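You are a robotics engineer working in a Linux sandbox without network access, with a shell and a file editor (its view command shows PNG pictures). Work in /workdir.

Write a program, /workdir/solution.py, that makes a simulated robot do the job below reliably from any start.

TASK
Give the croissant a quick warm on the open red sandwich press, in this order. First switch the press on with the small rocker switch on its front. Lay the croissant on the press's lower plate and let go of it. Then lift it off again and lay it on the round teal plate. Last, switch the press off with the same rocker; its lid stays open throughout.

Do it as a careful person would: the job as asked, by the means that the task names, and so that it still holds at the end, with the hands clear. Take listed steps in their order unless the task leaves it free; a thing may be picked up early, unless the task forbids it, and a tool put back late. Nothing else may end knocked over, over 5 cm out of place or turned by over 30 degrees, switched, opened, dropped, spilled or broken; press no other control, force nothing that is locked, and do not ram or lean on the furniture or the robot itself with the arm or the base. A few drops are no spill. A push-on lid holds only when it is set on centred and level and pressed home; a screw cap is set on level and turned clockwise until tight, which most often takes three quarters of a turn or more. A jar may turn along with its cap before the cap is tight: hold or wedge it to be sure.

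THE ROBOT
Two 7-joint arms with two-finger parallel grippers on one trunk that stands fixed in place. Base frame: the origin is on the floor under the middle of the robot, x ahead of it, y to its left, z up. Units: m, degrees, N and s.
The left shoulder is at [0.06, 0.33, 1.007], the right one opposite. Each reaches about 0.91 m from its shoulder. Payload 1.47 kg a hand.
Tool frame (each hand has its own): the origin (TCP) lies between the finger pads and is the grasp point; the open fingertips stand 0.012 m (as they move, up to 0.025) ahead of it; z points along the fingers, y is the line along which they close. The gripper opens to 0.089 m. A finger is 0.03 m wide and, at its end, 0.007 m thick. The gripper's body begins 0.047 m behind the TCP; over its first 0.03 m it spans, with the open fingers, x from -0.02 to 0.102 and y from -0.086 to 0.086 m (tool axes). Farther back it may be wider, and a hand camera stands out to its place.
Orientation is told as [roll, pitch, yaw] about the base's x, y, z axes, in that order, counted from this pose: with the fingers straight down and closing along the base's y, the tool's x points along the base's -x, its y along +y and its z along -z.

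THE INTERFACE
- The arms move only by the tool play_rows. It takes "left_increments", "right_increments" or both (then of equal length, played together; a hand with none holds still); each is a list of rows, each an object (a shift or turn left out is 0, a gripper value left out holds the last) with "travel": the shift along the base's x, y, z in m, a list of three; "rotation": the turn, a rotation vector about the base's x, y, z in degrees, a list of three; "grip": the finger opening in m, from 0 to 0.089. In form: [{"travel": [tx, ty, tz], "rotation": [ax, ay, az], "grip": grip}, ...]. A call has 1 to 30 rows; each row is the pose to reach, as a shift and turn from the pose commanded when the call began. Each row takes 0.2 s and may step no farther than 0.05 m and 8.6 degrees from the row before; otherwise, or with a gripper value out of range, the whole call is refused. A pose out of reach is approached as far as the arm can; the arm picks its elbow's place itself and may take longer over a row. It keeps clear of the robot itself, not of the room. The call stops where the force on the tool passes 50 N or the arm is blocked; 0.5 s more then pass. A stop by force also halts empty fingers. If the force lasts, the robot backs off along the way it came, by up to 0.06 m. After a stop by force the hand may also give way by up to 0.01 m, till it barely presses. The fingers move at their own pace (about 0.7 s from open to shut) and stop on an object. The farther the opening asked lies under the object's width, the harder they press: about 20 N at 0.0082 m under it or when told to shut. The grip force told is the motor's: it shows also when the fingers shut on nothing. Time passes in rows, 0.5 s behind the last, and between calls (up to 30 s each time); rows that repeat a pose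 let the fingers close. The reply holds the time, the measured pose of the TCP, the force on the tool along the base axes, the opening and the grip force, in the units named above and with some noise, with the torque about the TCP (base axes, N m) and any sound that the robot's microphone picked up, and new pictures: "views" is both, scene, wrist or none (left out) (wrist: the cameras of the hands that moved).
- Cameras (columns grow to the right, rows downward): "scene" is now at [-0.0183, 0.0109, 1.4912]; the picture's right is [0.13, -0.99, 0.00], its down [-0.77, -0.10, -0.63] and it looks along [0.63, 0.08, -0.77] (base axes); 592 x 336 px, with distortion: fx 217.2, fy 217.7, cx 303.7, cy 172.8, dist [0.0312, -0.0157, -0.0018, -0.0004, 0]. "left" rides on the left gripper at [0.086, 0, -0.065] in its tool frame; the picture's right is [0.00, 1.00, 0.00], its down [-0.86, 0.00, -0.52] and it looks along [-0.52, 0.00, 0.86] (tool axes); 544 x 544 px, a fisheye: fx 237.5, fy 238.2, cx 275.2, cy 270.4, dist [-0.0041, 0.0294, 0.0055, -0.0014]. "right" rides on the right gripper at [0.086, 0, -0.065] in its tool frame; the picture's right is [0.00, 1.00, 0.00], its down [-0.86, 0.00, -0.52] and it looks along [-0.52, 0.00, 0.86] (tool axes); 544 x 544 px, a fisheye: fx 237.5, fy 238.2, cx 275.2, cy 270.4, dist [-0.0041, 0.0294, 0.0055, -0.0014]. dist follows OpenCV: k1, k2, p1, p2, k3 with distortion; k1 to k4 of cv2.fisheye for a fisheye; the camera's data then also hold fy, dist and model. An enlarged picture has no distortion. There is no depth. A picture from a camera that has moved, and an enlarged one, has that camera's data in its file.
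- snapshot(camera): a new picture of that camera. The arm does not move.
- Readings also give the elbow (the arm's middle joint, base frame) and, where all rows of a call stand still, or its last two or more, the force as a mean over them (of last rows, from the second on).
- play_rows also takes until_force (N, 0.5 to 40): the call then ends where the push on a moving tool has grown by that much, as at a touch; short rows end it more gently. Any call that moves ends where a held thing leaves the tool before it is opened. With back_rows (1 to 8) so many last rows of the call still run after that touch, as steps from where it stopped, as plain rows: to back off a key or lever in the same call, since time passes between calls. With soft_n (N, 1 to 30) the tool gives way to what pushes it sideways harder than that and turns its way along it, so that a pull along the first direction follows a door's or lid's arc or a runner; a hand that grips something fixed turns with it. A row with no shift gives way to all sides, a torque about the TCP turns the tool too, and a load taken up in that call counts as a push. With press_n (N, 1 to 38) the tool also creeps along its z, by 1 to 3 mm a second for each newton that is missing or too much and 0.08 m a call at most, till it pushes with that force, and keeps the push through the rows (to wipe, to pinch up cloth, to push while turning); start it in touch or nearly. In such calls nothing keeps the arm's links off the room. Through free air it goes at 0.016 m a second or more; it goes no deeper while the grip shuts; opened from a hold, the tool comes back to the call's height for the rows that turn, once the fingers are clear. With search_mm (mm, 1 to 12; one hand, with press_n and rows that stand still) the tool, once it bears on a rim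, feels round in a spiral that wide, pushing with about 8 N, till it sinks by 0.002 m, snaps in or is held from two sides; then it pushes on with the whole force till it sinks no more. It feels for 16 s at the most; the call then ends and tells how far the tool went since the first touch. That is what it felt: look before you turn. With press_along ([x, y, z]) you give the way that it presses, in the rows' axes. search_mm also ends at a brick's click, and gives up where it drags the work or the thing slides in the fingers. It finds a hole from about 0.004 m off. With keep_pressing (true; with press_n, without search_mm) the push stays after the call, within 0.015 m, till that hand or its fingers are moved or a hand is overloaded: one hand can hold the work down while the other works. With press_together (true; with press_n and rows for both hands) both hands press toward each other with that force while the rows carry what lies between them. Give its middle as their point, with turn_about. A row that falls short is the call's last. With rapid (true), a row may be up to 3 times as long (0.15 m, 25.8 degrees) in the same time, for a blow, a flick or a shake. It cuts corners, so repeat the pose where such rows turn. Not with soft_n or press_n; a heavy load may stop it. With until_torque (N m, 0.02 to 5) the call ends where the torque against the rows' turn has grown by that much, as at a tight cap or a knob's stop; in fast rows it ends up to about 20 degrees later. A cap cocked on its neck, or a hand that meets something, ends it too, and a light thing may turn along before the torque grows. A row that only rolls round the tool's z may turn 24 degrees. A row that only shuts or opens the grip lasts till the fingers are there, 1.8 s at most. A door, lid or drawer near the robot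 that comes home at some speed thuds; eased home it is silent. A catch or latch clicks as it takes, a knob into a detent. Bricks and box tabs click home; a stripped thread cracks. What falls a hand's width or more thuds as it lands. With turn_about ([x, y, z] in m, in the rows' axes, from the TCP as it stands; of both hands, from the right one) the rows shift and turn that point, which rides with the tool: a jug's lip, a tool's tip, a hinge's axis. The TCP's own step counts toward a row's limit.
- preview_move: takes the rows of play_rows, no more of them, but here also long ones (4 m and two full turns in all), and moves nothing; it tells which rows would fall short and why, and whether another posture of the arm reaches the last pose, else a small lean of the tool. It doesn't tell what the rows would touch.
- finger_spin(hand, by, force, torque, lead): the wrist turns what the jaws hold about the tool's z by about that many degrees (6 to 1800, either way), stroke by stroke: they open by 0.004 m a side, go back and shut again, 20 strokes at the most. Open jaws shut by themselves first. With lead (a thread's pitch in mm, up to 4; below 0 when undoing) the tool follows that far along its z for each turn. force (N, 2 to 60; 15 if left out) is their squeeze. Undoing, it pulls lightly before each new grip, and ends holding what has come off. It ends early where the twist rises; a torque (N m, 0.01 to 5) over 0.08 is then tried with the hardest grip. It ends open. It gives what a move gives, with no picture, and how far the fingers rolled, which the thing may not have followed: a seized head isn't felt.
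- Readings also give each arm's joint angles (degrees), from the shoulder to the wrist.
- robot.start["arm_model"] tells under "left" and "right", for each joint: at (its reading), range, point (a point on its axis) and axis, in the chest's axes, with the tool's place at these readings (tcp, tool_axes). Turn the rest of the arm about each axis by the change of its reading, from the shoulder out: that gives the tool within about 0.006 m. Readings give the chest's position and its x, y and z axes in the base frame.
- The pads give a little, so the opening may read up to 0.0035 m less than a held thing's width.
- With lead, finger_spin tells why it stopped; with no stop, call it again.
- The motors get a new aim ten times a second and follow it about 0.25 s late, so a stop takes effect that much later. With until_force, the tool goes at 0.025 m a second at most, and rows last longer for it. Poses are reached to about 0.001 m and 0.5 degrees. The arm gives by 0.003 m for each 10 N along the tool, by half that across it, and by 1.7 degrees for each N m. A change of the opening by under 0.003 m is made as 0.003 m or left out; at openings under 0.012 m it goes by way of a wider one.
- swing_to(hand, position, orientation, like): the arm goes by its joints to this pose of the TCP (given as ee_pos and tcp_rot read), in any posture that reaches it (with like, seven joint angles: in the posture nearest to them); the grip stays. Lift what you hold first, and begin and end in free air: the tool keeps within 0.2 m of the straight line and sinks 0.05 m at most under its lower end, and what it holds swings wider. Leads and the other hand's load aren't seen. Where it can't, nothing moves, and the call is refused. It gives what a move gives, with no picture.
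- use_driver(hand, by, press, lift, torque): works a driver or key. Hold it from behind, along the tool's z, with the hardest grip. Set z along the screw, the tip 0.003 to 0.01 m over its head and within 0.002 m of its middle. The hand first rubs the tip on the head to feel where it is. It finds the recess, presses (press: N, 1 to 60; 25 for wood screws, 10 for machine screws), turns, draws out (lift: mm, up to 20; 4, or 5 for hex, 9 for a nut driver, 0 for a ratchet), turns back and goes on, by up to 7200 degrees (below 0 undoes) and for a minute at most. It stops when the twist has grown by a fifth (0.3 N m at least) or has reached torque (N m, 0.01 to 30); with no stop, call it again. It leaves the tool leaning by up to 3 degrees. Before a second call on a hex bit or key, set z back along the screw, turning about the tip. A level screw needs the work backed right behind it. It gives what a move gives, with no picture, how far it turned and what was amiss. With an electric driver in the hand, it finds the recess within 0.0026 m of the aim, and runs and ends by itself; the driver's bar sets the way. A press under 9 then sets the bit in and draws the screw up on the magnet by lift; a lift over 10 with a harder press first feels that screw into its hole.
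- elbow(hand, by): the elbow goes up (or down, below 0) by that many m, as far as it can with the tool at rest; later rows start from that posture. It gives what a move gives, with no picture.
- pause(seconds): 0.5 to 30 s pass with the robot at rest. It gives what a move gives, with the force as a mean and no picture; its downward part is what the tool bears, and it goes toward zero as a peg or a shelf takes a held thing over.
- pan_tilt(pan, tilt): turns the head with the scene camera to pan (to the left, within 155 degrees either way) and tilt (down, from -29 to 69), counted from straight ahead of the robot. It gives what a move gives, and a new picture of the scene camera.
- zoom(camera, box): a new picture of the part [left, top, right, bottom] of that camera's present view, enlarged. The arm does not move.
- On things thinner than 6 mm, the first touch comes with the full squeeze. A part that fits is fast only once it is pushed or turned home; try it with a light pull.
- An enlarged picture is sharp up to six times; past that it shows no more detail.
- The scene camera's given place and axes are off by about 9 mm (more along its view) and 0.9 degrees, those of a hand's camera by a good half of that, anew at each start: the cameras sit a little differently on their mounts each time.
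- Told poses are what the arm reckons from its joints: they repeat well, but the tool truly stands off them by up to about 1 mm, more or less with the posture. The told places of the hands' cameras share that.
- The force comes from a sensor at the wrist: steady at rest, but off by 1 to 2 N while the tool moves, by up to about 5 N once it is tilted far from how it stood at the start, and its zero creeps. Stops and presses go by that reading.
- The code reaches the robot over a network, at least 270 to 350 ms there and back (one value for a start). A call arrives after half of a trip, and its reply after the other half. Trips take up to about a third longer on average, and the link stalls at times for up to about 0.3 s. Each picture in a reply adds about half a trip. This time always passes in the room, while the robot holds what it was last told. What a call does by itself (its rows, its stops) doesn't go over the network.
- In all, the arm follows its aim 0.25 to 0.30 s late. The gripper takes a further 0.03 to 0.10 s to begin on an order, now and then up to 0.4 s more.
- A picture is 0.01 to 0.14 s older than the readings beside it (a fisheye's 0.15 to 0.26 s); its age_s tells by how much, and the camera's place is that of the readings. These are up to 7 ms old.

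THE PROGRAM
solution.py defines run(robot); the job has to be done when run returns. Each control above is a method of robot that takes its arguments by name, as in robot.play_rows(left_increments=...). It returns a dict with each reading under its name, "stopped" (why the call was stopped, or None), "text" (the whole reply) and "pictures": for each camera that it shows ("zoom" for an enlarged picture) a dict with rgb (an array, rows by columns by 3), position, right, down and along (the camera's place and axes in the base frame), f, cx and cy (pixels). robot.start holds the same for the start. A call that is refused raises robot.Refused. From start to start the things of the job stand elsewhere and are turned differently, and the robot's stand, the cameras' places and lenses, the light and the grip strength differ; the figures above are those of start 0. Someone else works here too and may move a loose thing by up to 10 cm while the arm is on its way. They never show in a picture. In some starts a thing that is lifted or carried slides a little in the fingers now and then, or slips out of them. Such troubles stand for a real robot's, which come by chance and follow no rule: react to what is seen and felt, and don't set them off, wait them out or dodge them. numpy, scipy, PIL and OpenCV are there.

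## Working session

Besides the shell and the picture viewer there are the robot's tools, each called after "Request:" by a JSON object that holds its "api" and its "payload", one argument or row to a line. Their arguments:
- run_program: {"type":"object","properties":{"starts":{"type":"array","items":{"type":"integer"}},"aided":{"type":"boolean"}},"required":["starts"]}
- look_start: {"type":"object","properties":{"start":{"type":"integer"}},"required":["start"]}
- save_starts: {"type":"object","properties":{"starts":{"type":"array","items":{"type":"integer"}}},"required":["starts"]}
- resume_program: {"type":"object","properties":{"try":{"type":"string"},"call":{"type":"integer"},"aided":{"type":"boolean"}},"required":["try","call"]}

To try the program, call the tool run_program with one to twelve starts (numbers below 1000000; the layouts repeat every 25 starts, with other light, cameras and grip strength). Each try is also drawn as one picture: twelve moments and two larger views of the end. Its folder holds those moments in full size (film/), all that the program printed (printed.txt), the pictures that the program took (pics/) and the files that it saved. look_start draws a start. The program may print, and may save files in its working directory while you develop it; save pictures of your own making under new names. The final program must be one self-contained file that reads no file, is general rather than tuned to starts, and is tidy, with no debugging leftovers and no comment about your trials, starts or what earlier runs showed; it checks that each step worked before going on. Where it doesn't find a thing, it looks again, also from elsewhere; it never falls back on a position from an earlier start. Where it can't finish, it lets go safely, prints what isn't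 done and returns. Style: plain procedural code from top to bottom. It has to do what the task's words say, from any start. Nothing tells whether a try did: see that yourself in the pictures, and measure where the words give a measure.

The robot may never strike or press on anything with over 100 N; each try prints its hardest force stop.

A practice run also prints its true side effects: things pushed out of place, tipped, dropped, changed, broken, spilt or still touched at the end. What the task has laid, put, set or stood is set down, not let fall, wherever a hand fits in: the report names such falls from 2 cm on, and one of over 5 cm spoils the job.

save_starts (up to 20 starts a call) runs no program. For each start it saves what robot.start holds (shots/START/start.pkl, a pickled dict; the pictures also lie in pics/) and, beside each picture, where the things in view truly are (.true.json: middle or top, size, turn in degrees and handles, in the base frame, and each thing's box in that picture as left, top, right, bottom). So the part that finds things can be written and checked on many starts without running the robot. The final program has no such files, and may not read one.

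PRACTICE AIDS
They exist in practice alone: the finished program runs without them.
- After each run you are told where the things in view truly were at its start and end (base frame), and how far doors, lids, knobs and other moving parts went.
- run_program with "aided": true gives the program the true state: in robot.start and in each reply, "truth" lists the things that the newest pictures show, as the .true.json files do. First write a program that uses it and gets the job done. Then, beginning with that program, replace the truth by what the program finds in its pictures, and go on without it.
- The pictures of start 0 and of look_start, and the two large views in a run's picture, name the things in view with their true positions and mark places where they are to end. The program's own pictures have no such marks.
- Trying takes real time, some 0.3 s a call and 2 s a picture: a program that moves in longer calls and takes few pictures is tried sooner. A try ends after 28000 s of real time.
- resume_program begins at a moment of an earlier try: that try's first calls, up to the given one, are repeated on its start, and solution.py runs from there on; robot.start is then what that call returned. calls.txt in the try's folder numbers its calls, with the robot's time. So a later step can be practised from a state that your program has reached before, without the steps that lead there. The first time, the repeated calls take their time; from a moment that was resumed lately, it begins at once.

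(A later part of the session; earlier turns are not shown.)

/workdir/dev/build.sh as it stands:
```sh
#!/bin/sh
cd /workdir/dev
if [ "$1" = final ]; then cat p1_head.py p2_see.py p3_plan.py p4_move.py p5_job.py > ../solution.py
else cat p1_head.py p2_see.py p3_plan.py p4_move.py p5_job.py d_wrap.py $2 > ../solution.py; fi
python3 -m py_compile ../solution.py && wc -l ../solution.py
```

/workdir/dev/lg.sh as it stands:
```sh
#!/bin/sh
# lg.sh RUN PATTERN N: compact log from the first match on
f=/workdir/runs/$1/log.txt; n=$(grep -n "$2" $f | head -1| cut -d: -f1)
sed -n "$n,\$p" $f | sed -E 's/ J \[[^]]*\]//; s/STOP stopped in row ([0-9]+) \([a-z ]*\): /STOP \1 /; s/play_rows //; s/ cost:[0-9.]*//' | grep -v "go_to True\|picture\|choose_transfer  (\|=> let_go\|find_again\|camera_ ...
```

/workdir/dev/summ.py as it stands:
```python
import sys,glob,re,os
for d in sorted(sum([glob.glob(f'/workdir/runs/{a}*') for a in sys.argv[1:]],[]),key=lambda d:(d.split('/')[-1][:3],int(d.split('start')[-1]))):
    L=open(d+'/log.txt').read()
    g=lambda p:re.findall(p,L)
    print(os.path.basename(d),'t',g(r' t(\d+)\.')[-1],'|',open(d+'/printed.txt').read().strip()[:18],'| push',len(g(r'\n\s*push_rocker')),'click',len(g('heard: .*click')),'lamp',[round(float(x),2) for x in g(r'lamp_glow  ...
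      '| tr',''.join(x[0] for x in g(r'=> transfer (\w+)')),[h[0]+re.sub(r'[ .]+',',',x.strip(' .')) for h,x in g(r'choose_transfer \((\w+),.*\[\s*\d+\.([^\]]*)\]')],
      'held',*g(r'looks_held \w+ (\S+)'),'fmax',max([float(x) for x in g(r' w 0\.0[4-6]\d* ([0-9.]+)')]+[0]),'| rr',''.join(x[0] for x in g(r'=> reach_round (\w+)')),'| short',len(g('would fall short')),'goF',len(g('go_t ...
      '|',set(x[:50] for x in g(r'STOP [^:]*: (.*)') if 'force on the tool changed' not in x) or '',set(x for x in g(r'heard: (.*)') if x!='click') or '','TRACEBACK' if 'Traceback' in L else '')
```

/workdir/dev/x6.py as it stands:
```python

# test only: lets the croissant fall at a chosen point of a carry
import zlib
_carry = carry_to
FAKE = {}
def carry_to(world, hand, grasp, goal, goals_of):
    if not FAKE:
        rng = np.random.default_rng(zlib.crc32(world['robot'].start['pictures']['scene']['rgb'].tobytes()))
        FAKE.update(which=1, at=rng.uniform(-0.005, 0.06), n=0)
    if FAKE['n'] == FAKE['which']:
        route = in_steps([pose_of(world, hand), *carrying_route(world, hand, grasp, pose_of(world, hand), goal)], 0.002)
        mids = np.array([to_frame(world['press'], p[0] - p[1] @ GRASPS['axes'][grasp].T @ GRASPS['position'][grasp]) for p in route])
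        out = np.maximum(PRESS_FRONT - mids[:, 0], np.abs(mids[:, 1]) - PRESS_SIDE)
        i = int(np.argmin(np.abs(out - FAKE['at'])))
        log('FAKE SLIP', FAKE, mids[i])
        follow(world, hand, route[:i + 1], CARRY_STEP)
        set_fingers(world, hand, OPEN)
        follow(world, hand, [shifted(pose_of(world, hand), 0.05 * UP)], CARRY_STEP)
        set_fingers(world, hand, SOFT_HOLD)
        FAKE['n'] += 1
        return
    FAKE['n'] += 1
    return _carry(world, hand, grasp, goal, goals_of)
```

```bash
cd /workdir/dev; ./lg.sh 036_start404 DRAG 60 | cut -c1-150
```

```text
DRAG
lay_croissant  plate_goals on_plate
transfer  plate_goals
#17 t186.0 right n16 <[0.3795, -0.4202, 1.2198] [5, -45, -180]> F [0.1, -0.3, 0.1] w 0.0888 0.2  
#18 t187.0 swing_to right n0 <[0.3805, -0.4202, 1.2198] [5, -45, -180]> F [-0.2, 0.0, 0.2] w 0.0888 0.1  
=> choose_transfer (left,475,<[0.7763, 0.2476, 0.933] [-160, 0, 0]>) [180.  55.  10. -20.] 
#21 t194.0 left n27 <[0.758, 0.1661, 0.9895] [-48, -58, -157]> F [-0.2, 0.1, 0.4] w 0.0888 0.0 C[42, -13, -52] y2 t9 foot0.903 
find_croissant {frame:<[0.7897, 0.1308, 0.9306] [-178, 0, 0]> fit:0.8605} ERR [2.7, -2.2, -6.4] -0.1 
=> reach_round False  
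#23 t195.9 left n1 <[0.7576, 0.1658, 0.989] [-47, -58, -158]> F [0.0, 0.0, 0.2] w 0.0888 0.1 C[42, -13, -52] y2 t9 foot0.903 
find_croissant {frame:<[0.7898, 0.1311, 0.9299] [2, 0, 0]> fit:0.8189} ERR [2.8, -1.9, -7.1] -0.1 
=> transfer False  
transfer  plate_goals
=> choose_transfer None  
=> choose_transfer None  
draw_forward 
#26 t199.3 left n6 <[0.7801, 0.132, 1.0624] [-1, -35, -180]> F [-0.1, 0.2, 0.0] w 0.0888 0.1 C[7, 1, -125] y2 t9 foot0.903 
find_croissant {frame:<[0.7883, 0.1318, 0.9272] [4, 0, 0]> fit:0.9669} ERR [1.3, -1.2, -9.8] 2.1 
#28 t201.9 left n1 <[0.78, 0.1316, 1.0627] [-1, -35, -180]> F [-0.5, 0.3, 0.0] w 0.0 22.8 C[7, 1, -126] y2 t9 foot0.903 
#30 t203.8 left n3 <[0.8195, 0.1304, 1.016] [0, -35, 180]> F [-0.6, -0.2, 0.5] w 0.0 22.9 C[-33, 2, -79] y2 t9 foot0.903 
#31 t209.6 left n28 <[0.8198, 0.1307, 0.9821] [0, -35, 180]> F [-0.1, 0.1, 0.3] w 0.0 22.4 C[-35, 1, -48] y2 t20 foot0.888 STOP 25 the force on the to
#32 t212.4 left n13 <[0.8199, 0.131, 0.972] [0, -35, 180]> F [0.0, -0.1, 0.4] w 0.0 22.4 C[-38, 1, -41] y3 t27 foot0.876 STOP 10 the force on the tool
#33 t214.0 left n6 <[0.8197, 0.13, 0.971] [0, -35, 180]> F [0.2, -0.1, 0.2] w 0.0 22.5 C[-39, 2, -40] y2 t27 foot0.876 STOP 4 the force on the tool ch
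#34 t215.7 left n5 <[0.8198, 0.1311, 0.9706] [0, -35, 180]> F [0.1, 0.1, 0.4] w 0.0 22.4 C[-39, 1, -40] y2 t27 foot0.876 STOP 4 the force on the tool 
#35 t222.1 left n28 <[0.7363, 0.1317, 0.9708] [-1, -35, 180]> F [-0.1, -0.1, 0.3] w 0.0 23.2 C[-40, 13, -43] y-16 t7 foot0.892 
#36 t228.6 left n28 <[0.6529, 0.1338, 0.9709] [0, -35, 180]> F [0.1, -0.1, 0.5] w 0.0 22.5 C[-30, 34, -44] y-27 t0 foot0.9 
#37 t229.9 left n2 <[0.6475, 0.1327, 0.9713] [0, -35, 180]> F [0.7, -0.4, 1.6] w 0.0 22.9 C[-26, 36, -44] y-28 t0 foot0.9 
#38 t233.0 left n11 <[0.6469, 0.1333, 1.0504] [0, -35, 180]> F [-0.1, 0.2, -0.4] w 0.0 22.4  
#39 t235.2 left n1 <[0.6475, 0.1329, 1.0506] [0, -34, 180]> F [-0.2, 0.0, 0.2] w 0.0888 0.0  
find_croissant {frame:<[0.6231, 0.1704, 0.927] [151, 0, 0]> fit:0.8753} ERR [1.1, 1.4, -0.0] -1.4 
=> draw_forward True  
=> transfer False  
transfer  plate_goals
=> choose_transfer (left,367,<[0.7748, 0.2578, 0.933] [-160, 0, 0]>) [180.  35.   0.   0.] 
#43 t238.7 left n5 <[0.6064, 0.179, 0.9976] [-30, -35, -180]> F [0.2, -0.4, 0.5] w 0.0888 0.1 C[19, -1, -71] y-28 t0 foot0.9 
find_croissant {frame:<[0.6242, 0.1685, 0.927] [154, 0, 0]> fit:0.9769} ERR [2.2, -0.5, -0.0] 1.7 
#45 t242.2 left n9 <[0.6127, 0.1747, 0.9737] [-27, -35, 180]> F [-0.1, 0.2, 0.3] w 0.0888 0.0 C[11, -1, -47] y-28 t0 foot0.9 
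track_croissant {frame:<[0.6239, 0.1689, 0.9269] [154, 0, 0]> fit:0.9407} ERR [1.9, -0.1, -0.1] 1.7 
#47 t246.5 left n14 <[0.6173, 0.1722, 0.9542] [-26, -35, 180]> F [-0.1, -0.2, 0.2] w 0.0888 0.1 C[6, -1, -27] y-28 t0 foot0.9 
track_croissant {frame:<[0.6246, 0.1688, 0.9268] [154, 0, 0]> fit:0.8393} ERR [2.6, -0.2, -0.2] 1.9 
#49 t250.8 left n14 <[0.6217, 0.1707, 0.9346] [-26, -35, 180]> F [-0.2, 0.0, 0.2] w 0.0888 0.1 C[1, -1, -8] y-28 t0 foot0.9 
track_croissant {frame:<[0.6235, 0.1692, 0.9268] [153, 0, 0]> fit:0.6907} ERR [1.5, 0.2, -0.2] 1.1 
=> reach_round True  
#51 t252.9 left n1 <[0.6215, 0.1702, 0.9358] [-26, -35, -180]> F [-1.1, 0.2, 2.8] w 0.0576 3.7 C[2, 0, -9] y-27 t0 foot0.9 
#52 t254.3 pause left 0.0576 3.8 [-0.11, -0.22, 2.66] 
=> squeeze True  
#54 t256.9 left n6 <[0.6213, 0.1711, 0.9599] [-26, -35, -180]> F [-0.3, 0.1, -0.6] w 0.0573 2.8 C[2, 0, -8] y-27 t0 foot0.924 
looks_held True 0.97 
=> lift True  
carry_to  left 367 <[0.7748, 0.2578, 0.933] [-160, 0, 0]> plate_goals
#56 t260.9 left n13 <[0.7723, 0.2562, 0.9653] [20, -35, 180]> F [-0.1, 0.0, -0.5] w 0.0573 3.0 C[2, 0, -8] y19 t0 foot0.93 
=> carry_to None  
#58 t266.2 left n18 <[0.7722, 0.2564, 0.9406] [20, -35, 180]> F [-0.1, -0.2, 0.0] w 0.0573 3.7 C[2, 0, -8] y19 t0 foot0.906 STOP 18 the force on the t
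=> set_down True  
#59 t267.7 left n1 <[0.7722, 0.2564, 0.9407] [20, -35, 180]> F [0.0, -0.1, 0.0] w 0.0888 0.1 C[2, 0, -8] y19 t0 foot0.906 
#60 t270.4 left n9 <[0.7576, 0.251, 1.0042] [20, -35, 180]> F [-0.3, 0.3, 0.2] w 0.0888 0.1 C[17, 0, -71] y19 t0 foot0.906 
find_croissant {frame:<[0.7755, 0.2579, 0.9329] [-160, 0, 0]> fit:1} ERR [1.5, 0.9, -0.1] 0.5 
=> transfer True  
=> lay_croissant True  (2.9s)
switch_press  False
```

```bash
cd /workdir/dev; sed -i "s/if FAKE\['n'\] == FAKE\['which'\]:/if goals_of is plate_goals and not FAKE.get('done') and support_height(world, world['croissant'][0]) == GRILL_TOP and np.linalg.norm(goal[0] - world['plate']) < 0.05:\n        FAKE['done'] = 1/; s/rng.uniform(-0.005, 0.06)/rng.uniform(0.0, 0.05)/" x6.py; ./build.sh dev x6.py
```

```text
1258 ../solution.py
```

Request:
{"api": "run_program", "payload": {
  "starts": [402,403,410,415,416,417,418,419,420,421],
  "aided": true
}}

```text
start 402: the program ran to its end; ended at 328 s after 167 calls; force stops 0; side effects: none; picture: runs/037_start402/film.png
truly, at the start (base frame, m): sandwich press switch middle [0.699, -0.16, 0.928], turned to -7.0 degrees (shut -7.0, open 7.0); croissant middle [0.595, -0.414, 0.927], turned 10.0 degrees; second sandwich press plate top [0.819, -0.05, 0.958], turned -90.0 degrees; teal plate middle [0.796, 0.243, 0.908], turned -99.0 degrees
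truly, at the end (base frame, m): sandwich press switch middle [0.699, -0.16, 0.928], turned to -7.0 degrees (shut -7.0, open 7.0); croissant middle [0.796, 0.254, 0.933], turned 19.0 degrees; second sandwich press plate top [0.819, -0.05, 0.958], turned -90.0 degrees; teal plate middle [0.796, 0.251, 0.908], turned -103.0 degrees; toaster browning dial middle [0.671, 0.42, 0.938], turned to 100.0 degrees (shut 0.0, open 250.0); toaster cancel button middle [0.675, 0.48, 0.938], slid to -0.0 (shut 0.0, open 0.002); mini oven door middle [0.697, -0.661, 1.043], turned to -0.0 degrees (shut 0.0, open 88.0); toaster lever middle [0.781, 0.45, 1.026], slid to -0.0 (shut 0.0, open 0.076)
truly, parts that move: sandwich press switch turns from -7 (shut) to 7 (open) degrees: -7 at the start, -7 to 7 on the way, -7 at the end; toaster browning dial turns from 0 (shut) to 250 (open) degrees: 100 at the start, 100 to 100 on the way, 100 at the end; toaster lever slides from 0 (shut) to 76 (open) mm: -0 at the start, -0 to -0 on the way, -0 at the end; mini oven door turns from 0 (shut) to 88 (open) degrees: -0 at the start, -0 to -0 on the way, -0 at the end; toaster cancel button slides from 0 (shut) to 2 (open) mm: -0 at the start, -0 to -0 on the way, -0 at the end; sandwich press plate turns from 0 (shut) to 100 (open) degrees: 100 at the start, 100 to 100 on the way, 100 at the end; utensil drawer slides from 0 (shut) to 420 (open) mm: 0 at the start, 0 to 0 on the way, 0 at the end; napkin drawer slides from 0 (shut) to 420 (open) mm: -0 at the start, -0 to -0 on the way, -0 at the end
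The croissant was warmed and lies on the teal plate; the press is off.

start 403: the program ran to its end; ended at 263 s after 143 calls; force stops 0; side effects: none; picture: runs/037_start403/film.png
truly, at the start (base frame, m): sandwich press switch middle [0.699, -0.16, 0.928], turned to -7.0 degrees (shut -7.0, open 7.0); croissant middle [0.606, -0.274, 0.927], turned 58.0 degrees; second sandwich press plate top [0.819, -0.05, 0.958], turned -90.0 degrees; teal plate middle [0.676, 0.249, 0.908], turned 94.0 degrees
truly, at the end (base frame, m): sandwich press switch middle [0.699, -0.16, 0.928], turned to -7.0 degrees (shut -7.0, open 7.0); croissant middle [0.671, 0.254, 0.933], turned -10.0 degrees; second sandwich press plate top [0.819, -0.05, 0.958], turned -90.0 degrees; teal plate middle [0.673, 0.255, 0.908], turned 91.0 degrees; toaster browning dial middle [0.671, 0.42, 0.938], turned to 100.0 degrees (shut 0.0, open 250.0); toaster cancel button middle [0.675, 0.48, 0.938], slid to -0.0 (shut 0.0, open 0.002); mini oven door middle [0.697, -0.661, 1.043], turned to -0.0 degrees (shut 0.0, open 88.0); toaster lever middle [0.781, 0.45, 1.026], slid to -0.0 (shut 0.0, open 0.076)
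truly, parts that move: sandwich press switch turns from -7 (shut) to 7 (open) degrees: -7 at the start, -7 to 7 on the way, -7 at the end; toaster browning dial turns from 0 (shut) to 250 (open) degrees: 100 at the start, 100 to 100 on the way, 100 at the end; toaster lever slides from 0 (shut) to 76 (open) mm: -0 at the start, -0 to -0 on the way, -0 at the end; mini oven door turns from 0 (shut) to 88 (open) degrees: -0 at the start, -0 to -0 on the way, -0 at the end; toaster cancel button slides from 0 (shut) to 2 (open) mm: -0 at the start, -0 to -0 on the way, -0 at the end; sandwich press plate turns from 0 (shut) to 100 (open) degrees: 100 at the start, 100 to 100 on the way, 100 at the end; utensil drawer slides from 0 (shut) to 420 (open) mm: 0 at the start, 0 to 0 on the way, 0 at the end; napkin drawer slides from 0 (shut) to 420 (open) mm: -0 at the start, -0 to -0 on the way, -0 at the end
The croissant was warmed and lies on the teal plate; the press is off.

start 410: the program ran to its end; ended at 342 s after 205 calls; force stops 0; side effects: none; picture: runs/037_start410/film.png
truly, at the start (base frame, m): sandwich press switch middle [0.699, -0.21, 0.928], turned to -7.0 degrees (shut -7.0, open 7.0); croissant middle [0.601, -0.524, 0.927], turned 1.0 degrees; second sandwich press plate top [0.819, -0.1, 0.958], turned -90.0 degrees; teal plate middle [0.805, 0.192, 0.908], turned 176.0 degrees
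truly, at the end (base frame, m): sandwich press switch middle [0.699, -0.21, 0.928], turned to -7.0 degrees (shut -7.0, open 7.0); croissant middle [0.926, 0.14, 0.929], turned -67.0 degrees; second sandwich press plate top [0.819, -0.1, 0.958], turned -90.0 degrees; teal plate middle [0.805, 0.192, 0.908], turned 176.0 degrees; toaster browning dial middle [0.671, 0.37, 0.938], turned to 100.0 degrees (shut 0.0, open 250.0); toaster lever middle [0.781, 0.4, 1.026], slid to -0.0 (shut 0.0, open 0.076)
truly, parts that move: sandwich press switch turns from -7 (shut) to 7 (open) degrees: -7 at the start, -7 to 7 on the way, -7 at the end; toaster browning dial turns from 0 (shut) to 250 (open) degrees: 100 at the start, 100 to 100 on the way, 100 at the end; toaster lever slides from 0 (shut) to 76 (open) mm: -0 at the start, -0 to -0 on the way, -0 at the end; toaster cancel button slides from 0 (shut) to 2 (open) mm: -0 at the start, -0 to -0 on the way, -0 at the end; sandwich press plate turns from 0 (shut) to 100 (open) degrees: 100 at the start, 100 to 100 on the way, 100 at the end; mini oven door turns from 0 (shut) to 88 (open) degrees: -0 at the start, -0 to -0 on the way, -0 at the end; utensil drawer slides from 0 (shut) to 420 (open) mm: 0 at the start, 0 to 0 on the way, 0 at the end
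Not done: laying the croissant on the teal plate.

start 415: the program ran to its end; ended at 261 s after 137 calls; force stops 0; side effects: none; picture: runs/037_start415/film.png
truly, at the start (base frame, m): sandwich press switch middle [0.699, -0.11, 0.928], turned to -7.0 degrees (shut -7.0, open 7.0); croissant middle [0.599, -0.334, 0.927], turned -178.0 degrees; second sandwich press plate top [0.819, 0.0, 0.958], turned -90.0 degrees; teal plate middle [0.707, 0.283, 0.908], turned -16.0 degrees
truly, at the end (base frame, m): sandwich press switch middle [0.699, -0.11, 0.928], turned to -7.0 degrees (shut -7.0, open 7.0); croissant middle [0.701, 0.298, 0.935], turned -159.0 degrees; second sandwich press plate top [0.819, 0.0, 0.958], turned -90.0 degrees; teal plate middle [0.702, 0.3, 0.908], turned -28.0 degrees; toaster browning dial middle [0.671, 0.47, 0.938], turned to 100.0 degrees (shut 0.0, open 250.0); mini oven door middle [0.697, -0.611, 1.043], turned to -0.0 degrees (shut 0.0, open 88.0)
truly, parts that move: sandwich press switch turns from -7 (shut) to 7 (open) degrees: -7 at the start, -7 to 7 on the way, -7 at the end; toaster browning dial turns from 0 (shut) to 250 (open) degrees: 100 at the start, 100 to 100 on the way, 100 at the end; toaster cancel button slides from 0 (shut) to 2 (open) mm: -0 at the start, -0 to -0 on the way, -0 at the end; mini oven door turns from 0 (shut) to 88 (open) degrees: -0 at the start, -0 to -0 on the way, -0 at the end; toaster lever slides from 0 (shut) to 76 (open) mm: -0 at the start, -0 to -0 on the way, -0 at the end; sandwich press plate turns from 0 (shut) to 100 (open) degrees: 100 at the start, 100 to 100 on the way, 100 at the end; utensil drawer slides from 0 (shut) to 420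 (open) mm: 0 at the start, 0 to 0 on the way, 0 at the end; napkin drawer slides from 0 (shut) to 420 (open) mm: -0 at the start, -0 to -0 on the way, -0 at the end
The croissant was warmed and lies on the teal plate; the press is off.

start 416: the program ran to its end; ended at 262 s after 137 calls; force stops 0; side effects: none; picture: runs/037_start416/film.png
truly, at the start (base frame, m): sandwich press switch middle [0.699, -0.16, 0.928], turned to -7.0 degrees (shut -7.0, open 7.0); croissant middle [0.606, -0.265, 0.927], turned -68.0 degrees; second sandwich press plate top [0.819, -0.05, 0.958], turned -90.0 degrees; teal plate middle [0.677, 0.247, 0.908], turned -93.0 degrees
truly, at the end (base frame, m): sandwich press switch middle [0.699, -0.16, 0.928], turned to -7.0 degrees (shut -7.0, open 7.0); croissant middle [0.67, 0.258, 0.933], turned 8.0 degrees; second sandwich press plate top [0.819, -0.05, 0.958], turned -90.0 degrees; teal plate middle [0.671, 0.258, 0.908], turned -102.0 degrees; toaster browning dial middle [0.671, 0.42, 0.938], turned to 100.0 degrees (shut 0.0, open 250.0); toaster cancel button middle [0.675, 0.48, 0.938], slid to -0.0 (shut 0.0, open 0.002); mini oven door middle [0.697, -0.661, 1.043], turned to -0.0 degrees (shut 0.0, open 88.0); toaster lever middle [0.781, 0.45, 1.026], slid to -0.0 (shut 0.0, open 0.076)
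truly, parts that move: sandwich press switch turns from -7 (shut) to 7 (open) degrees: -7 at the start, -7 to 7 on the way, -7 at the end; toaster browning dial turns from 0 (shut) to 250 (open) degrees: 100 at the start, 100 to 100 on the way, 100 at the end; toaster lever slides from 0 (shut) to 76 (open) mm: -0 at the start, -0 to -0 on the way, -0 at the end; mini oven door turns from 0 (shut) to 88 (open) degrees: -0 at the start, -0 to -0 on the way, -0 at the end; toaster cancel button slides from 0 (shut) to 2 (open) mm: -0 at the start, -0 to -0 on the way, -0 at the end; sandwich press plate turns from 0 (shut) to 100 (open) degrees: 100 at the start, 100 to 100 on the way, 100 at the end; napkin drawer slides from 0 (shut) to 420 (open) mm: -0 at the start, -0 to -0 on the way, -0 at the end
The croissant was warmed and lies on the teal plate; the press is off.

start 417: the program ran to its end; ended at 286 s after 150 calls; force stops 0; side effects: treat croissant was dropped, not set down; croissant was let fall 6 cm into its place; picture: runs/037_start417/film.png
truly, at the start (base frame, m): sandwich press switch middle [0.749, -0.21, 0.928], turned to -7.0 degrees (shut -7.0, open 7.0); croissant middle [0.64, -0.24, 0.927], turned -106.0 degrees; second sandwich press plate top [0.869, -0.1, 0.958], turned -90.0 degrees; teal plate middle [0.878, 0.184, 0.908], turned 86.0 degrees
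truly, at the end (base frame, m): sandwich press switch middle [0.749, -0.21, 0.928], turned to -7.0 degrees (shut -7.0, open 7.0); croissant middle [0.839, 0.083, 0.943], turned -180.0 degrees; second sandwich press plate top [0.869, -0.1, 0.958], turned -90.0 degrees; teal plate middle [0.878, 0.186, 0.908], turned 86.0 degrees; toaster browning dial middle [0.721, 0.37, 0.938], turned to 100.0 degrees (shut 0.0, open 250.0); toaster cancel button middle [0.725, 0.43, 0.938], slid to -0.0 (shut 0.0, open 0.002)
truly, parts that move: sandwich press switch turns from -7 (shut) to 7 (open) degrees: -7 at the start, -7 to 7 on the way, -7 at the end; toaster browning dial turns from 0 (shut) to 250 (open) degrees: 100 at the start, 100 to 100 on the way, 100 at the end; toaster cancel button slides from 0 (shut) to 2 (open) mm: -0 at the start, -0 to -0 on the way, -0 at the end; toaster lever slides from 0 (shut) to 76 (open) mm: -0 at the start, -0 to -0 on the way, -0 at the end; sandwich press plate turns from 0 (shut) to 100 (open) degrees: 100 at the start, 100 to 100 on the way, 100 at the end
Not done: laying the croissant on the teal plate.

start 418: the program ran to its end; ended at 239 s after 125 calls; force stops 0; side effects: none; picture: runs/037_start418/film.png
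truly, at the start (base frame, m): sandwich press switch middle [0.699, -0.11, 0.928], turned to -7.0 degrees (shut -7.0, open 7.0); croissant middle [0.569, -0.276, 0.927], turned -25.0 degrees; second sandwich press plate top [0.819, 0.0, 0.958], turned -90.0 degrees; teal plate middle [0.786, 0.278, 0.908], turned -169.0 degrees
truly, at the end (base frame, m): sandwich press switch middle [0.699, -0.11, 0.928], turned to -7.0 degrees (shut -7.0, open 7.0); croissant middle [0.788, 0.276, 0.935], turned 21.0 degrees; second sandwich press plate top [0.819, 0.0, 0.958], turned -90.0 degrees; teal plate middle [0.786, 0.28, 0.908], turned -168.0 degrees; toaster browning dial middle [0.671, 0.47, 0.938], turned to 100.0 degrees (shut 0.0, open 250.0); mini oven door middle [0.697, -0.611, 1.043], turned to -0.0 degrees (shut 0.0, open 88.0)
truly, parts that move: sandwich press switch turns from -7 (shut) to 7 (open) degrees: -7 at the start, -7 to 7 on the way, -7 at the end; toaster browning dial turns from 0 (shut) to 250 (open) degrees: 100 at the start, 100 to 100 on the way, 100 at the end; toaster cancel button slides from 0 (shut) to 2 (open) mm: -0 at the start, -0 to -0 on the way, -0 at the end; mini oven door turns from 0 (shut) to 88 (open) degrees: -0 at the start, -0 to -0 on the way, -0 at the end; toaster lever slides from 0 (shut) to 76 (open) mm: -0 at the start, -0 to -0 on the way, -0 at the end; sandwich press plate turns from 0 (shut) to 100 (open) degrees: 100 at the start, 100 to 100 on the way, 100 at the end; napkin drawer slides from 0 (shut) to 420 (open) mm: -0 at the start, -0 to -0 on the way, -0 at the end
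The croissant was warmed and lies on the teal plate; the press is off.

start 419: the program ran to its end; ended at 272 s after 142 calls; force stops 0; side effects: none; picture: runs/037_start419/film.png
truly, at the start (base frame, m): sandwich press switch middle [0.749, -0.16, 0.928], turned to -7.0 degrees (shut -7.0, open 7.0); croissant middle [0.931, -0.337, 0.927], turned 160.0 degrees; second sandwich press plate top [0.869, -0.05, 0.958], turned -90.0 degrees; teal plate middle [0.766, 0.242, 0.908], turned 82.0 degrees
truly, at the end (base frame, m): sandwich press switch middle [0.749, -0.16, 0.928], turned to -7.0 degrees (shut -7.0, open 7.0); croissant middle [0.763, 0.259, 0.933], turned -160.0 degrees; second sandwich press plate top [0.869, -0.05, 0.958], turned -90.0 degrees; teal plate middle [0.762, 0.256, 0.908], turned 79.0 degrees; toaster browning dial middle [0.721, 0.42, 0.938], turned to 100.0 degrees (shut 0.0, open 250.0); toaster cancel button middle [0.725, 0.48, 0.938], slid to -0.0 (shut 0.0, open 0.002)
truly, parts that move: sandwich press switch turns from -7 (shut) to 7 (open) degrees: -7 at the start, -7 to 7 on the way, -7 at the end; toaster browning dial turns from 0 (shut) to 250 (open) degrees: 100 at the start, 100 to 100 on the way, 100 at the end; toaster lever slides from 0 (shut) to 76 (open) mm: -0 at the start, -0 to -0 on the way, -0 at the end; sandwich press plate turns from 0 (shut) to 100 (open) degrees: 100 at the start, 100 to 100 on the way, 100 at the end; toaster cancel button slides from 0 (shut) to 2 (open) mm: -0 at the start, -0 to -0 on the way, -0 at the end; mini oven door turns from 0 (shut) to 88 (open) degrees: -0 at the start, -0 to -0 on the way, -0 at the end; napkin drawer slides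 from 0 (shut) to 420 (open) mm: -0 at the start, -0 to -0 on the way, -0 at the end
The croissant was warmed and lies on the teal plate; the press is off.

start 420: the program ran to its end; ended at 234 s after 121 calls; force stops 0; side effects: none; picture: runs/037_start420/film.png
truly, at the start (base frame, m): sandwich press switch middle [0.699, -0.11, 0.928], turned to -7.0 degrees (shut -7.0, open 7.0); croissant middle [0.614, -0.371, 0.927], turned -58.0 degrees; second sandwich press plate top [0.819, 0.0, 0.958], turned -90.0 degrees; teal plate middle [0.734, 0.289, 0.908], turned 173.0 degrees
truly, at the end (base frame, m): sandwich press switch middle [0.699, -0.11, 0.928], turned to -7.0 degrees (shut -7.0, open 7.0); croissant middle [0.736, 0.292, 0.933], turned 11.0 degrees; second sandwich press plate top [0.819, 0.0, 0.958], turned -90.0 degrees; teal plate middle [0.734, 0.289, 0.908], turned 173.0 degrees; toaster browning dial middle [0.671, 0.47, 0.938], turned to 100.0 degrees (shut 0.0, open 250.0); mini oven door middle [0.697, -0.611, 1.043], turned to -0.0 degrees (shut 0.0, open 88.0); toaster cancel button middle [0.675, 0.53, 0.938], slid to -0.0 (shut 0.0, open 0.002)
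truly, parts that move: sandwich press switch turns from -7 (shut) to 7 (open) degrees: -7 at the start, -7 to 7 on the way, -7 at the end; toaster browning dial turns from 0 (shut) to 250 (open) degrees: 100 at the start, 100 to 100 on the way, 100 at the end; toaster cancel button slides from 0 (shut) to 2 (open) mm: -0 at the start, -0 to -0 on the way, -0 at the end; mini oven door turns from 0 (shut) to 88 (open) degrees: -0 at the start, -0 to -0 on the way, -0 at the end; toaster lever slides from 0 (shut) to 76 (open) mm: -0 at the start, -0 to -0 on the way, -0 at the end; sandwich press plate turns from 0 (shut) to 100 (open) degrees: 100 at the start, 100 to 100 on the way, 100 at the end; utensil drawer slides from 0 (shut) to 420 (open) mm: 0 at the start, 0 to 0 on the way, 0 at the end; napkin drawer slides from 0 (shut) to 420 (open) mm: -0 at the start, -0 to -0 on the way, -0 at the end
The croissant was warmed and lies on the teal plate; the press is off.

start 421: the program ran to its end; ended at 258 s after 141 calls; force stops 0; side effects: none; picture: runs/037_start421/film.png
truly, at the start (base frame, m): sandwich press switch middle [0.749, -0.16, 0.928], turned to -7.0 degrees (shut -7.0, open 7.0); croissant middle [0.855, -0.304, 0.927], turned 39.0 degrees; second sandwich press plate top [0.869, -0.05, 0.958], turned -90.0 degrees; teal plate middle [0.678, 0.23, 0.908], turned 15.0 degrees
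truly, at the end (base frame, m): sandwich press switch middle [0.749, -0.16, 0.928], turned to -7.0 degrees (shut -7.0, open 7.0); croissant middle [0.656, 0.251, 0.937], turned -10.0 degrees; second sandwich press plate top [0.869, -0.05, 0.958], turned -90.0 degrees; teal plate middle [0.657, 0.259, 0.908], turned 3.0 degrees; toaster browning dial middle [0.721, 0.42, 0.938], turned to 100.0 degrees (shut 0.0, open 250.0); toaster cancel button middle [0.725, 0.48, 0.938], slid to -0.0 (shut 0.0, open 0.002)
truly, parts that move: sandwich press switch turns from -7 (shut) to 7 (open) degrees: -7 at the start, -7 to 7 on the way, -7 at the end; toaster browning dial turns from 0 (shut) to 250 (open) degrees: 100 at the start, 100 to 100 on the way, 100 at the end; toaster cancel button slides from 0 (shut) to 2 (open) mm: -0 at the start, -0 to -0 on the way, -0 at the end; toaster lever slides from 0 (shut) to 76 (open) mm: -0 at the start, -0 to -0 on the way, -0 at the end; sandwich press plate turns from 0 (shut) to 100 (open) degrees: 100 at the start, 100 to 100 on the way, 100 at the end; mini oven door turns from 0 (shut) to 88 (open) degrees: -0 at the start, -0 to -0 on the way, -0 at the end; napkin drawer slides from 0 (shut) to 420 (open) mm: -0 at the start, -0 to -0 on the way, -0 at the end
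The croissant was warmed and lies on the teal plate; the press is off.
```

```bash
cd /workdir/dev; python3 summ.py 037 | cut -c1-330; ./lg.sh 037_start410 "FAKE SLIP" 75 | cut -c1-150
```

```text
037_start402 t 328 | The croissant was  | push 4 click 2 lamp [0.42, 0.4, 0.35, 0.02] | tr TFFT ['r42,0,0', 'l49,0,0', 'l42,0,0'] held 0.99 0.98 0.36 0.36 0.36 0.96 fmax 3.8 | rr TTT | short 0 goF 0 ref 0 surv 1 regoal 0 |   
037_start403 t 262 | The croissant was  | push 2 click 2 lamp [0.42, 0.01] | tr FTFFT ['r42,0,0', 'r42,0,0', 'r49,0,0', 'l0,10,0'] held 0.95 0.99 0.28 0.28 0.28 0.98 fmax 4.2 | rr FTTT | short 0 goF 0 ref 0 surv 1 regoal 0 |   
037_start410 t 342 | Not done: laying t | push 2 click 2 lamp [0.34, 0.01] | tr TTFFFFFFFFFF ['r49,0,0', 'r42,0,0', 'l49,0,0', 'l42,0,-10', 'l55,0,-10'] held 0.98 0.96 0.84 0.73 0.73 0.73 0.73 0.84 0.74 0.75 0.75 0.75 0.86 0.75 0.13 0.13 0.14 fmax 4.0 | rr TTTTT | short 6 goF 0 ref 0 surv 8 regoal 2 | {'the held thing left the t
037_start415 t 261 | The croissant was  | push 2 click 2 lamp [0.44, 0.0] | tr TFFT ['r42,0,0', 'l42,0,0', 'l35,0,0'] held 0.98 0.99 0.28 0.28 0.28 0.97 fmax 4.6 | rr TTT | short 0 goF 0 ref 0 surv 1 regoal 0 |   
037_start416 t 261 | The croissant was  | push 2 click 2 lamp [0.41, 0.01] | tr TFFT ['l42,0,0', 'l42,0,0', 'l55,0,-20'] held 0.98 0.98 0.28 0.28 0.28 0.96 fmax 13.2 | rr TTT | short 0 goF 0 ref 0 surv 1 regoal 0 | {'the held thing left the tool; the commanded pose i'}  
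037_start417 t 286 | Not done: laying t | push 2 click 2 lamp [0.44, 0.01] | tr TFFFFFFFFFF ['r49,10,0', 'l55,0,0', 'l49,-10,0', 'r15,0,10', 'l0,-20,0', 'l15,0,10'] held 0.98 0.98 0.32 0.32 0.32 fmax 3.8 | rr TTFFFF | short 0 goF 0 ref 0 surv 6 regoal 0 |   
037_start418 t 239 | The croissant was  | push 2 click 2 lamp [0.57, 0.01] | tr TFT ['l42,0,0', 'l42,0,0', 'l35,0,0'] held 0.98 0.99 0.25 0.25 0.25 0.97 fmax 4.3 | rr TTT | short 0 goF 0 ref 0 surv 1 regoal 0 |   
037_start419 t 272 | The croissant was  | push 2 click 2 lamp [0.31, 0.0] | tr TFFFT ['r55,10,0', 'l55,0,0', 'l55,0,0', 'l42,0,0'] held 0.98 0.98 0.22 0.22 0.22 0.98 fmax 4.0 | rr TFTT | short 0 goF 0 ref 0 surv 1 regoal 0 |   
037_start420 t 233 | The croissant was  | push 2 click 2 lamp [0.42, 0.01] | tr TFT ['r42,0,0', 'l42,0,0', 'l42,0,0'] held 0.99 0.99 0.01 0.01 0.01 0.98 fmax 3.8 | rr TTT | short 0 goF 0 ref 0 surv 1 regoal 0 |   
037_start421 t 257 | The croissant was  | push 2 click 2 lamp [0.52, 0.01] | tr TFFT ['r49,-10,0', 'r49,0,0', 'l0,10,0'] held 0.97 0.99 0.27 0.27 0.27 0.92 0.88 0.88 0.87 0.87 fmax 3.6 | rr TTT | short 0 goF 0 ref 0 surv 1 regoal 0 |   
FAKE SLIP {'which': 1, 'at': 0.036123310332132307, 'n': 2, 'done': 1} [-0.02539222  0.18539354  1.00795758]
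#154 t264.0 left n10 <[0.7846, 0.0838, 1.0173] [1, -55, 180]> F [-0.3, -0.1, 0.0] w 0.0527 0.0 C[48, -46, -30] y-58 t45 foot0.919 
#155 t265.4 left n1 <[0.7851, 0.0841, 1.0172] [1, -55, 180]> F [-0.4, -0.3, -0.5] w 0.0887 0.0  
#156 t267.0 left n4 <[0.7849, 0.0843, 1.0682] [1, -55, 180]> F [-0.4, -0.1, -0.5] w 0.0887 0.0  
#157 t268.4 left n1 <[0.7848, 0.0842, 1.0677] [1, -55, 180]> F [-0.6, -0.1, -0.3] w 0.0555 0.0  
looks_held False 0.13 
looks_held False 0.13 
looks_held False 0.14 
=> set_down False  
#161 t271.3 left n1 <[0.7848, 0.0842, 1.0677] [1, -55, 180]> F [-0.5, 0.1, -0.6] w 0.0887 0.0  
#162 t273.9 left n9 <[0.7608, 0.0839, 1.1276] [1, -55, 180]> F [-0.4, 0.0, -0.3] w 0.0887 0.1  
find_croissant {frame:<[0.9224, 0.1487, 0.9272] [-68, 0, 0]> fit:0.9631} ERR [-3.6, 8.7, -1.8] -1.1 
=> transfer False  (1.5s)
transfer  plate_goals
=> choose_transfer None  
=> choose_transfer None  
draw_forward 
=> draw_forward False  
survey 
#165 t280.6 left n23 <[0.3793, 0.4201, 1.2196] [-5, -45, -180]> F [0.1, -0.3, -0.5] w 0.0887 0.0  
#166 t281.8 swing_to left n0 <[0.3801, 0.42, 1.2201] [-5, -45, -180]> F [-0.2, 0.1, -0.2] w 0.0887 0.0  
find_croissant {frame:<[0.9415, 0.1333, 0.927] [-69, 0, 0]> fit:1} ERR [15.5, -6.7, -2.0] -2.3 
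find_croissant {frame:<[0.936, 0.1353, 0.927] [100, 0, 0]> fit:0.925} ERR [10.0, -4.7, -2.0] -13.2 
find_croissant {frame:<[0.9224, 0.1566, 0.927] [101, 0, 0]> fit:0.9291} ERR [-3.6, 16.6, -2.0] -12.0 
=> survey True  
=> transfer False  
transfer  plate_goals
=> choose_transfer None  
=> choose_transfer None  
draw_forward 
=> draw_forward False  
survey 
find_croissant {frame:<[0.9407, 0.1334, 0.927] [-69, 0, 0]> fit:1} ERR [14.7, -6.6, -2.0] -2.3 
find_croissant {frame:<[0.9359, 0.1352, 0.927] [100, 0, 0]> fit:0.9136} ERR [9.9, -4.8, -2.0] -13.4 
find_croissant {frame:<[0.9224, 0.1566, 0.927] [101, 0, 0]> fit:0.9291} ERR [-3.6, 16.6, -2.0] -12.0 
=> survey True  
=> transfer False  
transfer  plate_goals
=> choose_transfer None  
=> choose_transfer None  
draw_forward 
=> draw_forward False  
survey 
find_croissant {frame:<[0.9411, 0.1332, 0.927] [110, 0, 0]> fit:1} ERR [15.1, -6.8, -2.0] -2.7 
find_croissant {frame:<[0.9359, 0.1353, 0.927] [100, 0, 0]> fit:0.9136} ERR [9.9, -4.7, -2.0] -13.5 
find_croissant {frame:<[0.927, 0.1445, 0.927] [97, 0, 0]> fit:0.8656} ERR [1.0, 4.5, -2.0] -15.7 
=> survey True  
=> transfer False  
transfer  plate_goals
=> choose_transfer None  
=> choose_transfer None  
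draw_forward 
=> draw_forward False  
survey 
find_croissant {frame:<[0.941, 0.1332, 0.927] [111, 0, 0]> fit:1} ERR [15.0, -6.8, -2.0] -2.5 
find_croissant {frame:<[0.936, 0.1354, 0.927] [99, 0, 0]> fit:0.9} ERR [10.0, -4.6, -2.0] -13.6 
find_croissant {frame:<[0.928, 0.1446, 0.927] [98, 0, 0]> fit:0.8833} ERR [2.0, 4.6, -2.0] -15.3 
=> survey True  
=> transfer False  
transfer  plate_goals
=> choose_transfer None  
=> choose_transfer None  
draw_forward 
=> draw_forward False  
survey 
find_croissant {frame:<[0.941, 0.1332, 0.927] [111, 0, 0]> fit:1} ERR [15.0, -6.8, -2.0] -2.5 
find_croissant {frame:<[0.9364, 0.1357, 0.927] [100, 0, 0]> fit:0.925} ERR [10.4, -4.3, -2.0] -13.0 
find_croissant {frame:<[0.9281, 0.1444, 0.927] [97, 0, 0]> fit:0.8833} ERR [2.1, 4.4, -2.0] -15.7 
=> survey True  
=> transfer False  
transfer  plate_goals
=> choose_transfer None  
=> choose_transfer None  
draw_forward 
=> draw_forward False  
```

```bash
cd /workdir/dev; ./lg.sh 037_start417 "FAKE SLIP" 40 | cut -c1-150
```

```text
FAKE SLIP {'which': 1, 'at': 0.03003308631341981, 'n': 1, 'done': 1} [-0.00607543  0.17922371  1.008     ]
#69 t138.6 left n8 <[0.8528, 0.0765, 1.0184] [10, -55, 179]> F [2.5, -0.2, -0.4] w 0.0571 2.9 C[9, 0, -12] y-172 t2 foot0.977 
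#70 t139.8 left n1 <[0.8526, 0.0755, 1.0184] [10, -55, 179]> F [2.5, -0.4, 0.1] w 0.0888 0.2 C[-11, 10, -75] y-180 t30 foot0.883 
#71 t141.7 left n4 <[0.8526, 0.0753, 1.069] [10, -55, 179]> F [2.6, -0.2, 0.3] w 0.0888 0.0 C[-11, 10, -126] y180 t30 foot0.883 
#72 t143.1 left n1 <[0.8527, 0.0756, 1.0685] [10, -55, 179]> F [2.6, -0.2, 0.3] w 0.0559 0.0 C[-11, 9, -126] y180 t30 foot0.883 
looks_held False 0.32 
looks_held False 0.32 
looks_held False 0.32 
=> set_down False  
#76 t146.3 left n1 <[0.8527, 0.0756, 1.0685] [10, -55, 179]> F [2.5, -0.1, 0.2] w 0.0888 0.0 C[-11, 9, -126] y180 t30 foot0.883 
#77 t149.0 left n9 <[0.8287, 0.0716, 1.129] [10, -55, 179]> F [2.6, -0.2, 0.1] w 0.0888 0.0  
find_croissant {frame:<[0.8406, 0.0836, 0.946] [178, 33, 0]> fit:0.5} ERR [0.6, 0.6, 3.0] -2.2 
=> transfer False  
transfer  plate_goals
=> choose_transfer None  
=> choose_transfer None  
draw_forward 
=> draw_forward False  
survey 
#80 t156.3 left n24 <[0.3798, 0.4203, 1.2199] [-5, -45, -179]> F [1.9, -0.2, -0.6] w 0.0888 0.1  
#81 t157.3 swing_to left n0 <[0.3797, 0.4204, 1.2203] [-5, -45, 180]> F [2.0, -0.4, -0.7] w 0.0888 0.0  
find_croissant {frame:<[0.815, 0.1004, 0.9629] [177, 25, 0]> fit:0.5} ERR [-25.0, 17.4, 19.9] -3.0 
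find_croissant {frame:<[0.8541, 0.0949, 0.9326] [11, -10, 0]> fit:0.4045} ERR [14.1, 11.9, -10.4] 10.7 
find_croissant {frame:<[0.8039, 0.071, 0.9761] [0, -18, 0]> fit:0.4627} ERR [-36.1, -12.0, 33.1] 0.1 
=> survey True  
=> transfer False  
transfer  plate_goals
=> choose_transfer (left,432,<[0.878, 0.186, 0.933] [-150, 0, 0]>) [180.  49. -10.   0.] 
#87 t167.3 left n22 <[0.7579, 0.1148, 1.0135] [21, -72, 150]> F [2.4, -1.3, -1.2] w 0.0888 0.0 C[83, -28, -71] y180 t30 foot0.883 
find_croissant {frame:<[0.8388, 0.0832, 0.9453] [179, 30, 0]> fit:0.5} ERR [-1.2, 0.2, 2.3] -1.2 
=> reach_round False  
#89 t169.4 left n1 <[0.7577, 0.1156, 1.0128] [21, -72, 150]> F [2.2, -1.1, -1.5] w 0.0888 0.1 C[84, -29, -70] y180 t30 foot0.883 
find_croissant {frame:<[0.8393, 0.0828, 0.9452] [179, 30, 0]> fit:0.5} ERR [-0.7, -0.2, 2.2] -0.9 
=> transfer False  
transfer  plate_goals
=> choose_transfer None  
=> choose_transfer None  
draw_forward 
=> draw_forward False  
survey 
```

```bash
cd /workdir/dev; ./lg.sh 037_start410 "lay_croissant  plate_goals" 200 | grep -v "^track_\|pause" | sed '/FAKE/,$d' | cut -c1-165
```

```text
lay_croissant  plate_goals on_plate
transfer  plate_goals
#86 t169.1 right n28 <[0.3971, -0.404, 1.2134] [4, -45, -180]> F [-1.6, 0.2, 1.3] w 0.0887 0.1  
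#87 t170.1 right n1 <[0.3801, -0.42, 1.2203] [5, -45, -180]> F [-1.9, 0.7, 1.7] w 0.0887 0.0  
#88 t176.3 swing_to right n0 <[0.3801, -0.4194, 1.2196] [5, -45, 180]> F [-1.8, 0.2, 1.4] w 0.0887 0.0  
=> choose_transfer (left,437,<[0.8072, 0.1897, 0.933] [-160, 0, 0]>) [180.  49.   0.   0.] 
#91 t183.1 left n26 <[0.7651, -0.0665, 1.055] [-10, -49, 180]> F [-0.3, -0.1, -0.4] w 0.0887 0.1 C[28, 0, -70] y-11 t0 foot0.958 
find_croissant {frame:<[0.7842, -0.0645, 0.9955] [170, 0, 0]> fit:0.4549} ERR [-8.8, 6.5, 10.5] 1.0 
#93 t185.9 left n5 <[0.7646, -0.0606, 1.042] [-10, -49, 180]> F [-0.1, -0.4, -0.3] w 0.0887 0.0 C[30, -5, -57] y-11 t0 foot0.958 
#95 t189.8 left n12 <[0.7695, -0.0625, 1.0257] [-11, -49, 180]> F [-0.5, -0.1, -0.1] w 0.0887 0.0 C[25, -4, -41] y-11 t0 foot0.958 
#97 t194.7 left n14 <[0.7773, -0.0621, 1.0069] [-10, -49, -180]> F [-0.4, -0.2, -0.1] w 0.0887 0.1 C[17, -6, -22] y-11 t0 foot0.958 
=> reach_round True  
#99 t196.6 left n1 <[0.7771, -0.0622, 1.0079] [-10, -49, -180]> F [-0.5, -0.4, 1.5] w 0.0573 2.9 C[21, 1, -23] y-10 t0 foot0.958 
=> squeeze True  
#102 t199.9 left n6 <[0.7777, -0.0625, 1.0217] [-10, -49, -180]> F [-0.2, -0.1, -0.7] w 0.0564 1.1 C[20, 1, -31] y-12 t18 foot0.941 STOP 4 the held thing left the to
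looks_held True 0.84 
#104 t201.8 left n3 <[0.7771, -0.0624, 1.0319] [-10, -49, -180]> F [-0.3, -0.2, -0.5] w 0.0561 0.1 C[15, 0, -47] y-11 t0 foot0.958 
looks_held False 0.73 
=> lift False  
looks_held False 0.73 
looks_held False 0.73 
looks_held False 0.73 
=> set_down False  
#109 t205.2 left n1 <[0.7772, -0.0622, 1.0322] [-10, -49, -180]> F [-0.3, 0.0, -0.6] w 0.0887 0.0 C[15, 0, -47] y-11 t0 foot0.958 
#110 t207.8 left n9 <[0.756, -0.0589, 1.0931] [-10, -49, -180]> F [-0.2, 0.0, -1.0] w 0.0887 0.0 C[37, 0, -108] y-11 t0 foot0.958 
find_croissant {frame:<[0.7831, -0.0583, 0.9954] [169, 0, 0]> fit:0.4432} ERR [-8.9, 6.7, 10.4] 0.2 
=> transfer False  
transfer  plate_goals
=> choose_transfer (left,401,<[0.8018, 0.2191, 0.933] [-140, 0, 0]>) [180.  42.   0. -10.] 
#114 t210.6 left n2 <[0.76, -0.0503, 1.0678] [-21, -42, -180]> F [-0.3, -0.1, -0.6] w 0.0887 0.1 C[35, -2, -83] y-11 t0 foot0.958 
find_croissant {frame:<[0.7862, -0.0579, 0.9968] [-11, 0, 0]> fit:0.4456} ERR [-5.8, 7.1, 11.8] -0.2 
#116 t214.2 left n9 <[0.7718, -0.0521, 1.0422] [-21, -42, 180]> F [-0.5, 0.0, -0.3] w 0.0887 0.1 C[23, -5, -57] y-11 t0 foot0.958 
#118 t218.3 left n13 <[0.7772, -0.0536, 1.0244] [-21, -42, 180]> F [-0.3, -0.2, -0.1] w 0.0887 0.2 C[18, -5, -39] y-11 t0 foot0.958 
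#120 t222.2 left n13 <[0.7821, -0.0569, 1.0073] [-21, -42, 180]> F [-0.3, -0.4, 0.1] w 0.0887 0.0 C[12, -4, -22] y-11 t0 foot0.958 
=> reach_round True  
#122 t224.6 left n1 <[0.7821, -0.0566, 1.0086] [-21, -42, 180]> F [-0.2, 0.0, 2.2] w 0.0573 4.0 C[13, 1, -24] y-11 t0 foot0.958 
=> squeeze True  
#125 t227.8 left n6 <[0.7824, -0.0576, 1.0229] [-21, -42, 180]> F [-0.5, 0.1, 0.4] w 0.0555 0.2 C[9, 2, -37] y-18 t4 foot0.955 STOP 4 the held thing left the tool; t
looks_held True 0.84 
#127 t229.8 left n3 <[0.7815, -0.0562, 1.0336] [-21, -42, 180]> F [-0.3, 0.0, -0.3] w 0.0555 0.0 C[10, 0, -49] y-17 t0 foot0.958 
looks_held False 0.74 
=> lift False  
looks_held False 0.75 
looks_held False 0.75 
looks_held False 0.75 
=> set_down False  
#132 t233.1 left n1 <[0.7815, -0.0563, 1.0335] [-21, -42, 180]> F [-0.2, -0.1, 0.0] w 0.0887 0.0 C[10, 0, -49] y-17 t0 foot0.958 
#133 t235.9 left n9 <[0.764, -0.0506, 1.0951] [-21, -42, 180]> F [-0.5, -0.1, -0.5] w 0.0887 0.2 C[29, 1, -110] y-17 t0 foot0.958 
find_croissant {frame:<[0.7845, -0.0527, 0.9928] [-17, 0, 0]> fit:0.348} ERR [-6.5, 7.3, 7.8] 0.1 
=> transfer False  
transfer  plate_goals
=> choose_transfer (left,471,<[0.8052, 0.2182, 0.933] [-140, 0, 0]>) [180.  55.   0. -10.] 
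#137 t238.9 left n3 <[0.7539, -0.037, 1.0642] [-27, -55, -179]> F [-0.4, -0.2, 0.0] w 0.0887 0.0 C[44, -4, -79] y-17 t0 foot0.958 
find_croissant {frame:<[0.7829, -0.0507, 0.996] [162, 0, 0]> fit:0.4567} ERR [-8.1, 9.3, 11.0] -0.7 
#139 t242.4 left n8 <[0.7605, -0.0383, 1.0422] [-27, -55, 180]> F [-0.2, -0.2, -0.1] w 0.0887 0.2 C[37, -5, -57] y-17 t0 foot0.958 
#141 t246.4 left n13 <[0.7668, -0.0422, 1.0252] [-28, -55, -180]> F [-0.4, 0.1, -0.2] w 0.0887 0.2 C[30, -4, -40] y-17 t0 foot0.958 
#143 t250.6 left n14 <[0.7742, -0.0462, 1.0068] [-28, -55, -180]> F [-0.4, -0.3, 0.0] w 0.0887 0.0 C[21, -4, -22] y-17 t0 foot0.958 
=> reach_round True  
#145 t253.1 left n1 <[0.774, -0.0458, 1.0072] [-27, -55, 180]> F [-0.7, 0.3, 2.0] w 0.0573 2.1 C[28, 1, -22] y-24 t0 foot0.958 STOP 1 the held thing left the tool; t
#147 t255.6 left n1 <[0.7741, -0.0454, 1.0077] [-27, -55, 180]> F [-0.4, 0.3, 1.4] w 0.0536 2.8 C[30, 1, -23] y-24 t0 foot0.958 
=> squeeze True  
#150 t258.7 left n6 <[0.7744, -0.0453, 1.0205] [-28, -55, 180]> F [-0.1, -0.1, -0.4] w 0.0527 0.0 C[29, 1, -35] y-22 t0 foot0.958 STOP 4 the held thing left the tool
looks_held True 0.86 
#152 t260.6 left n3 <[0.7735, -0.0456, 1.0325] [-27, -55, 180]> F [-0.2, -0.3, -0.5] w 0.0527 0.0 C[30, 2, -47] y-22 t0 foot0.958 
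looks_held True 0.75 
=> lift True  
```

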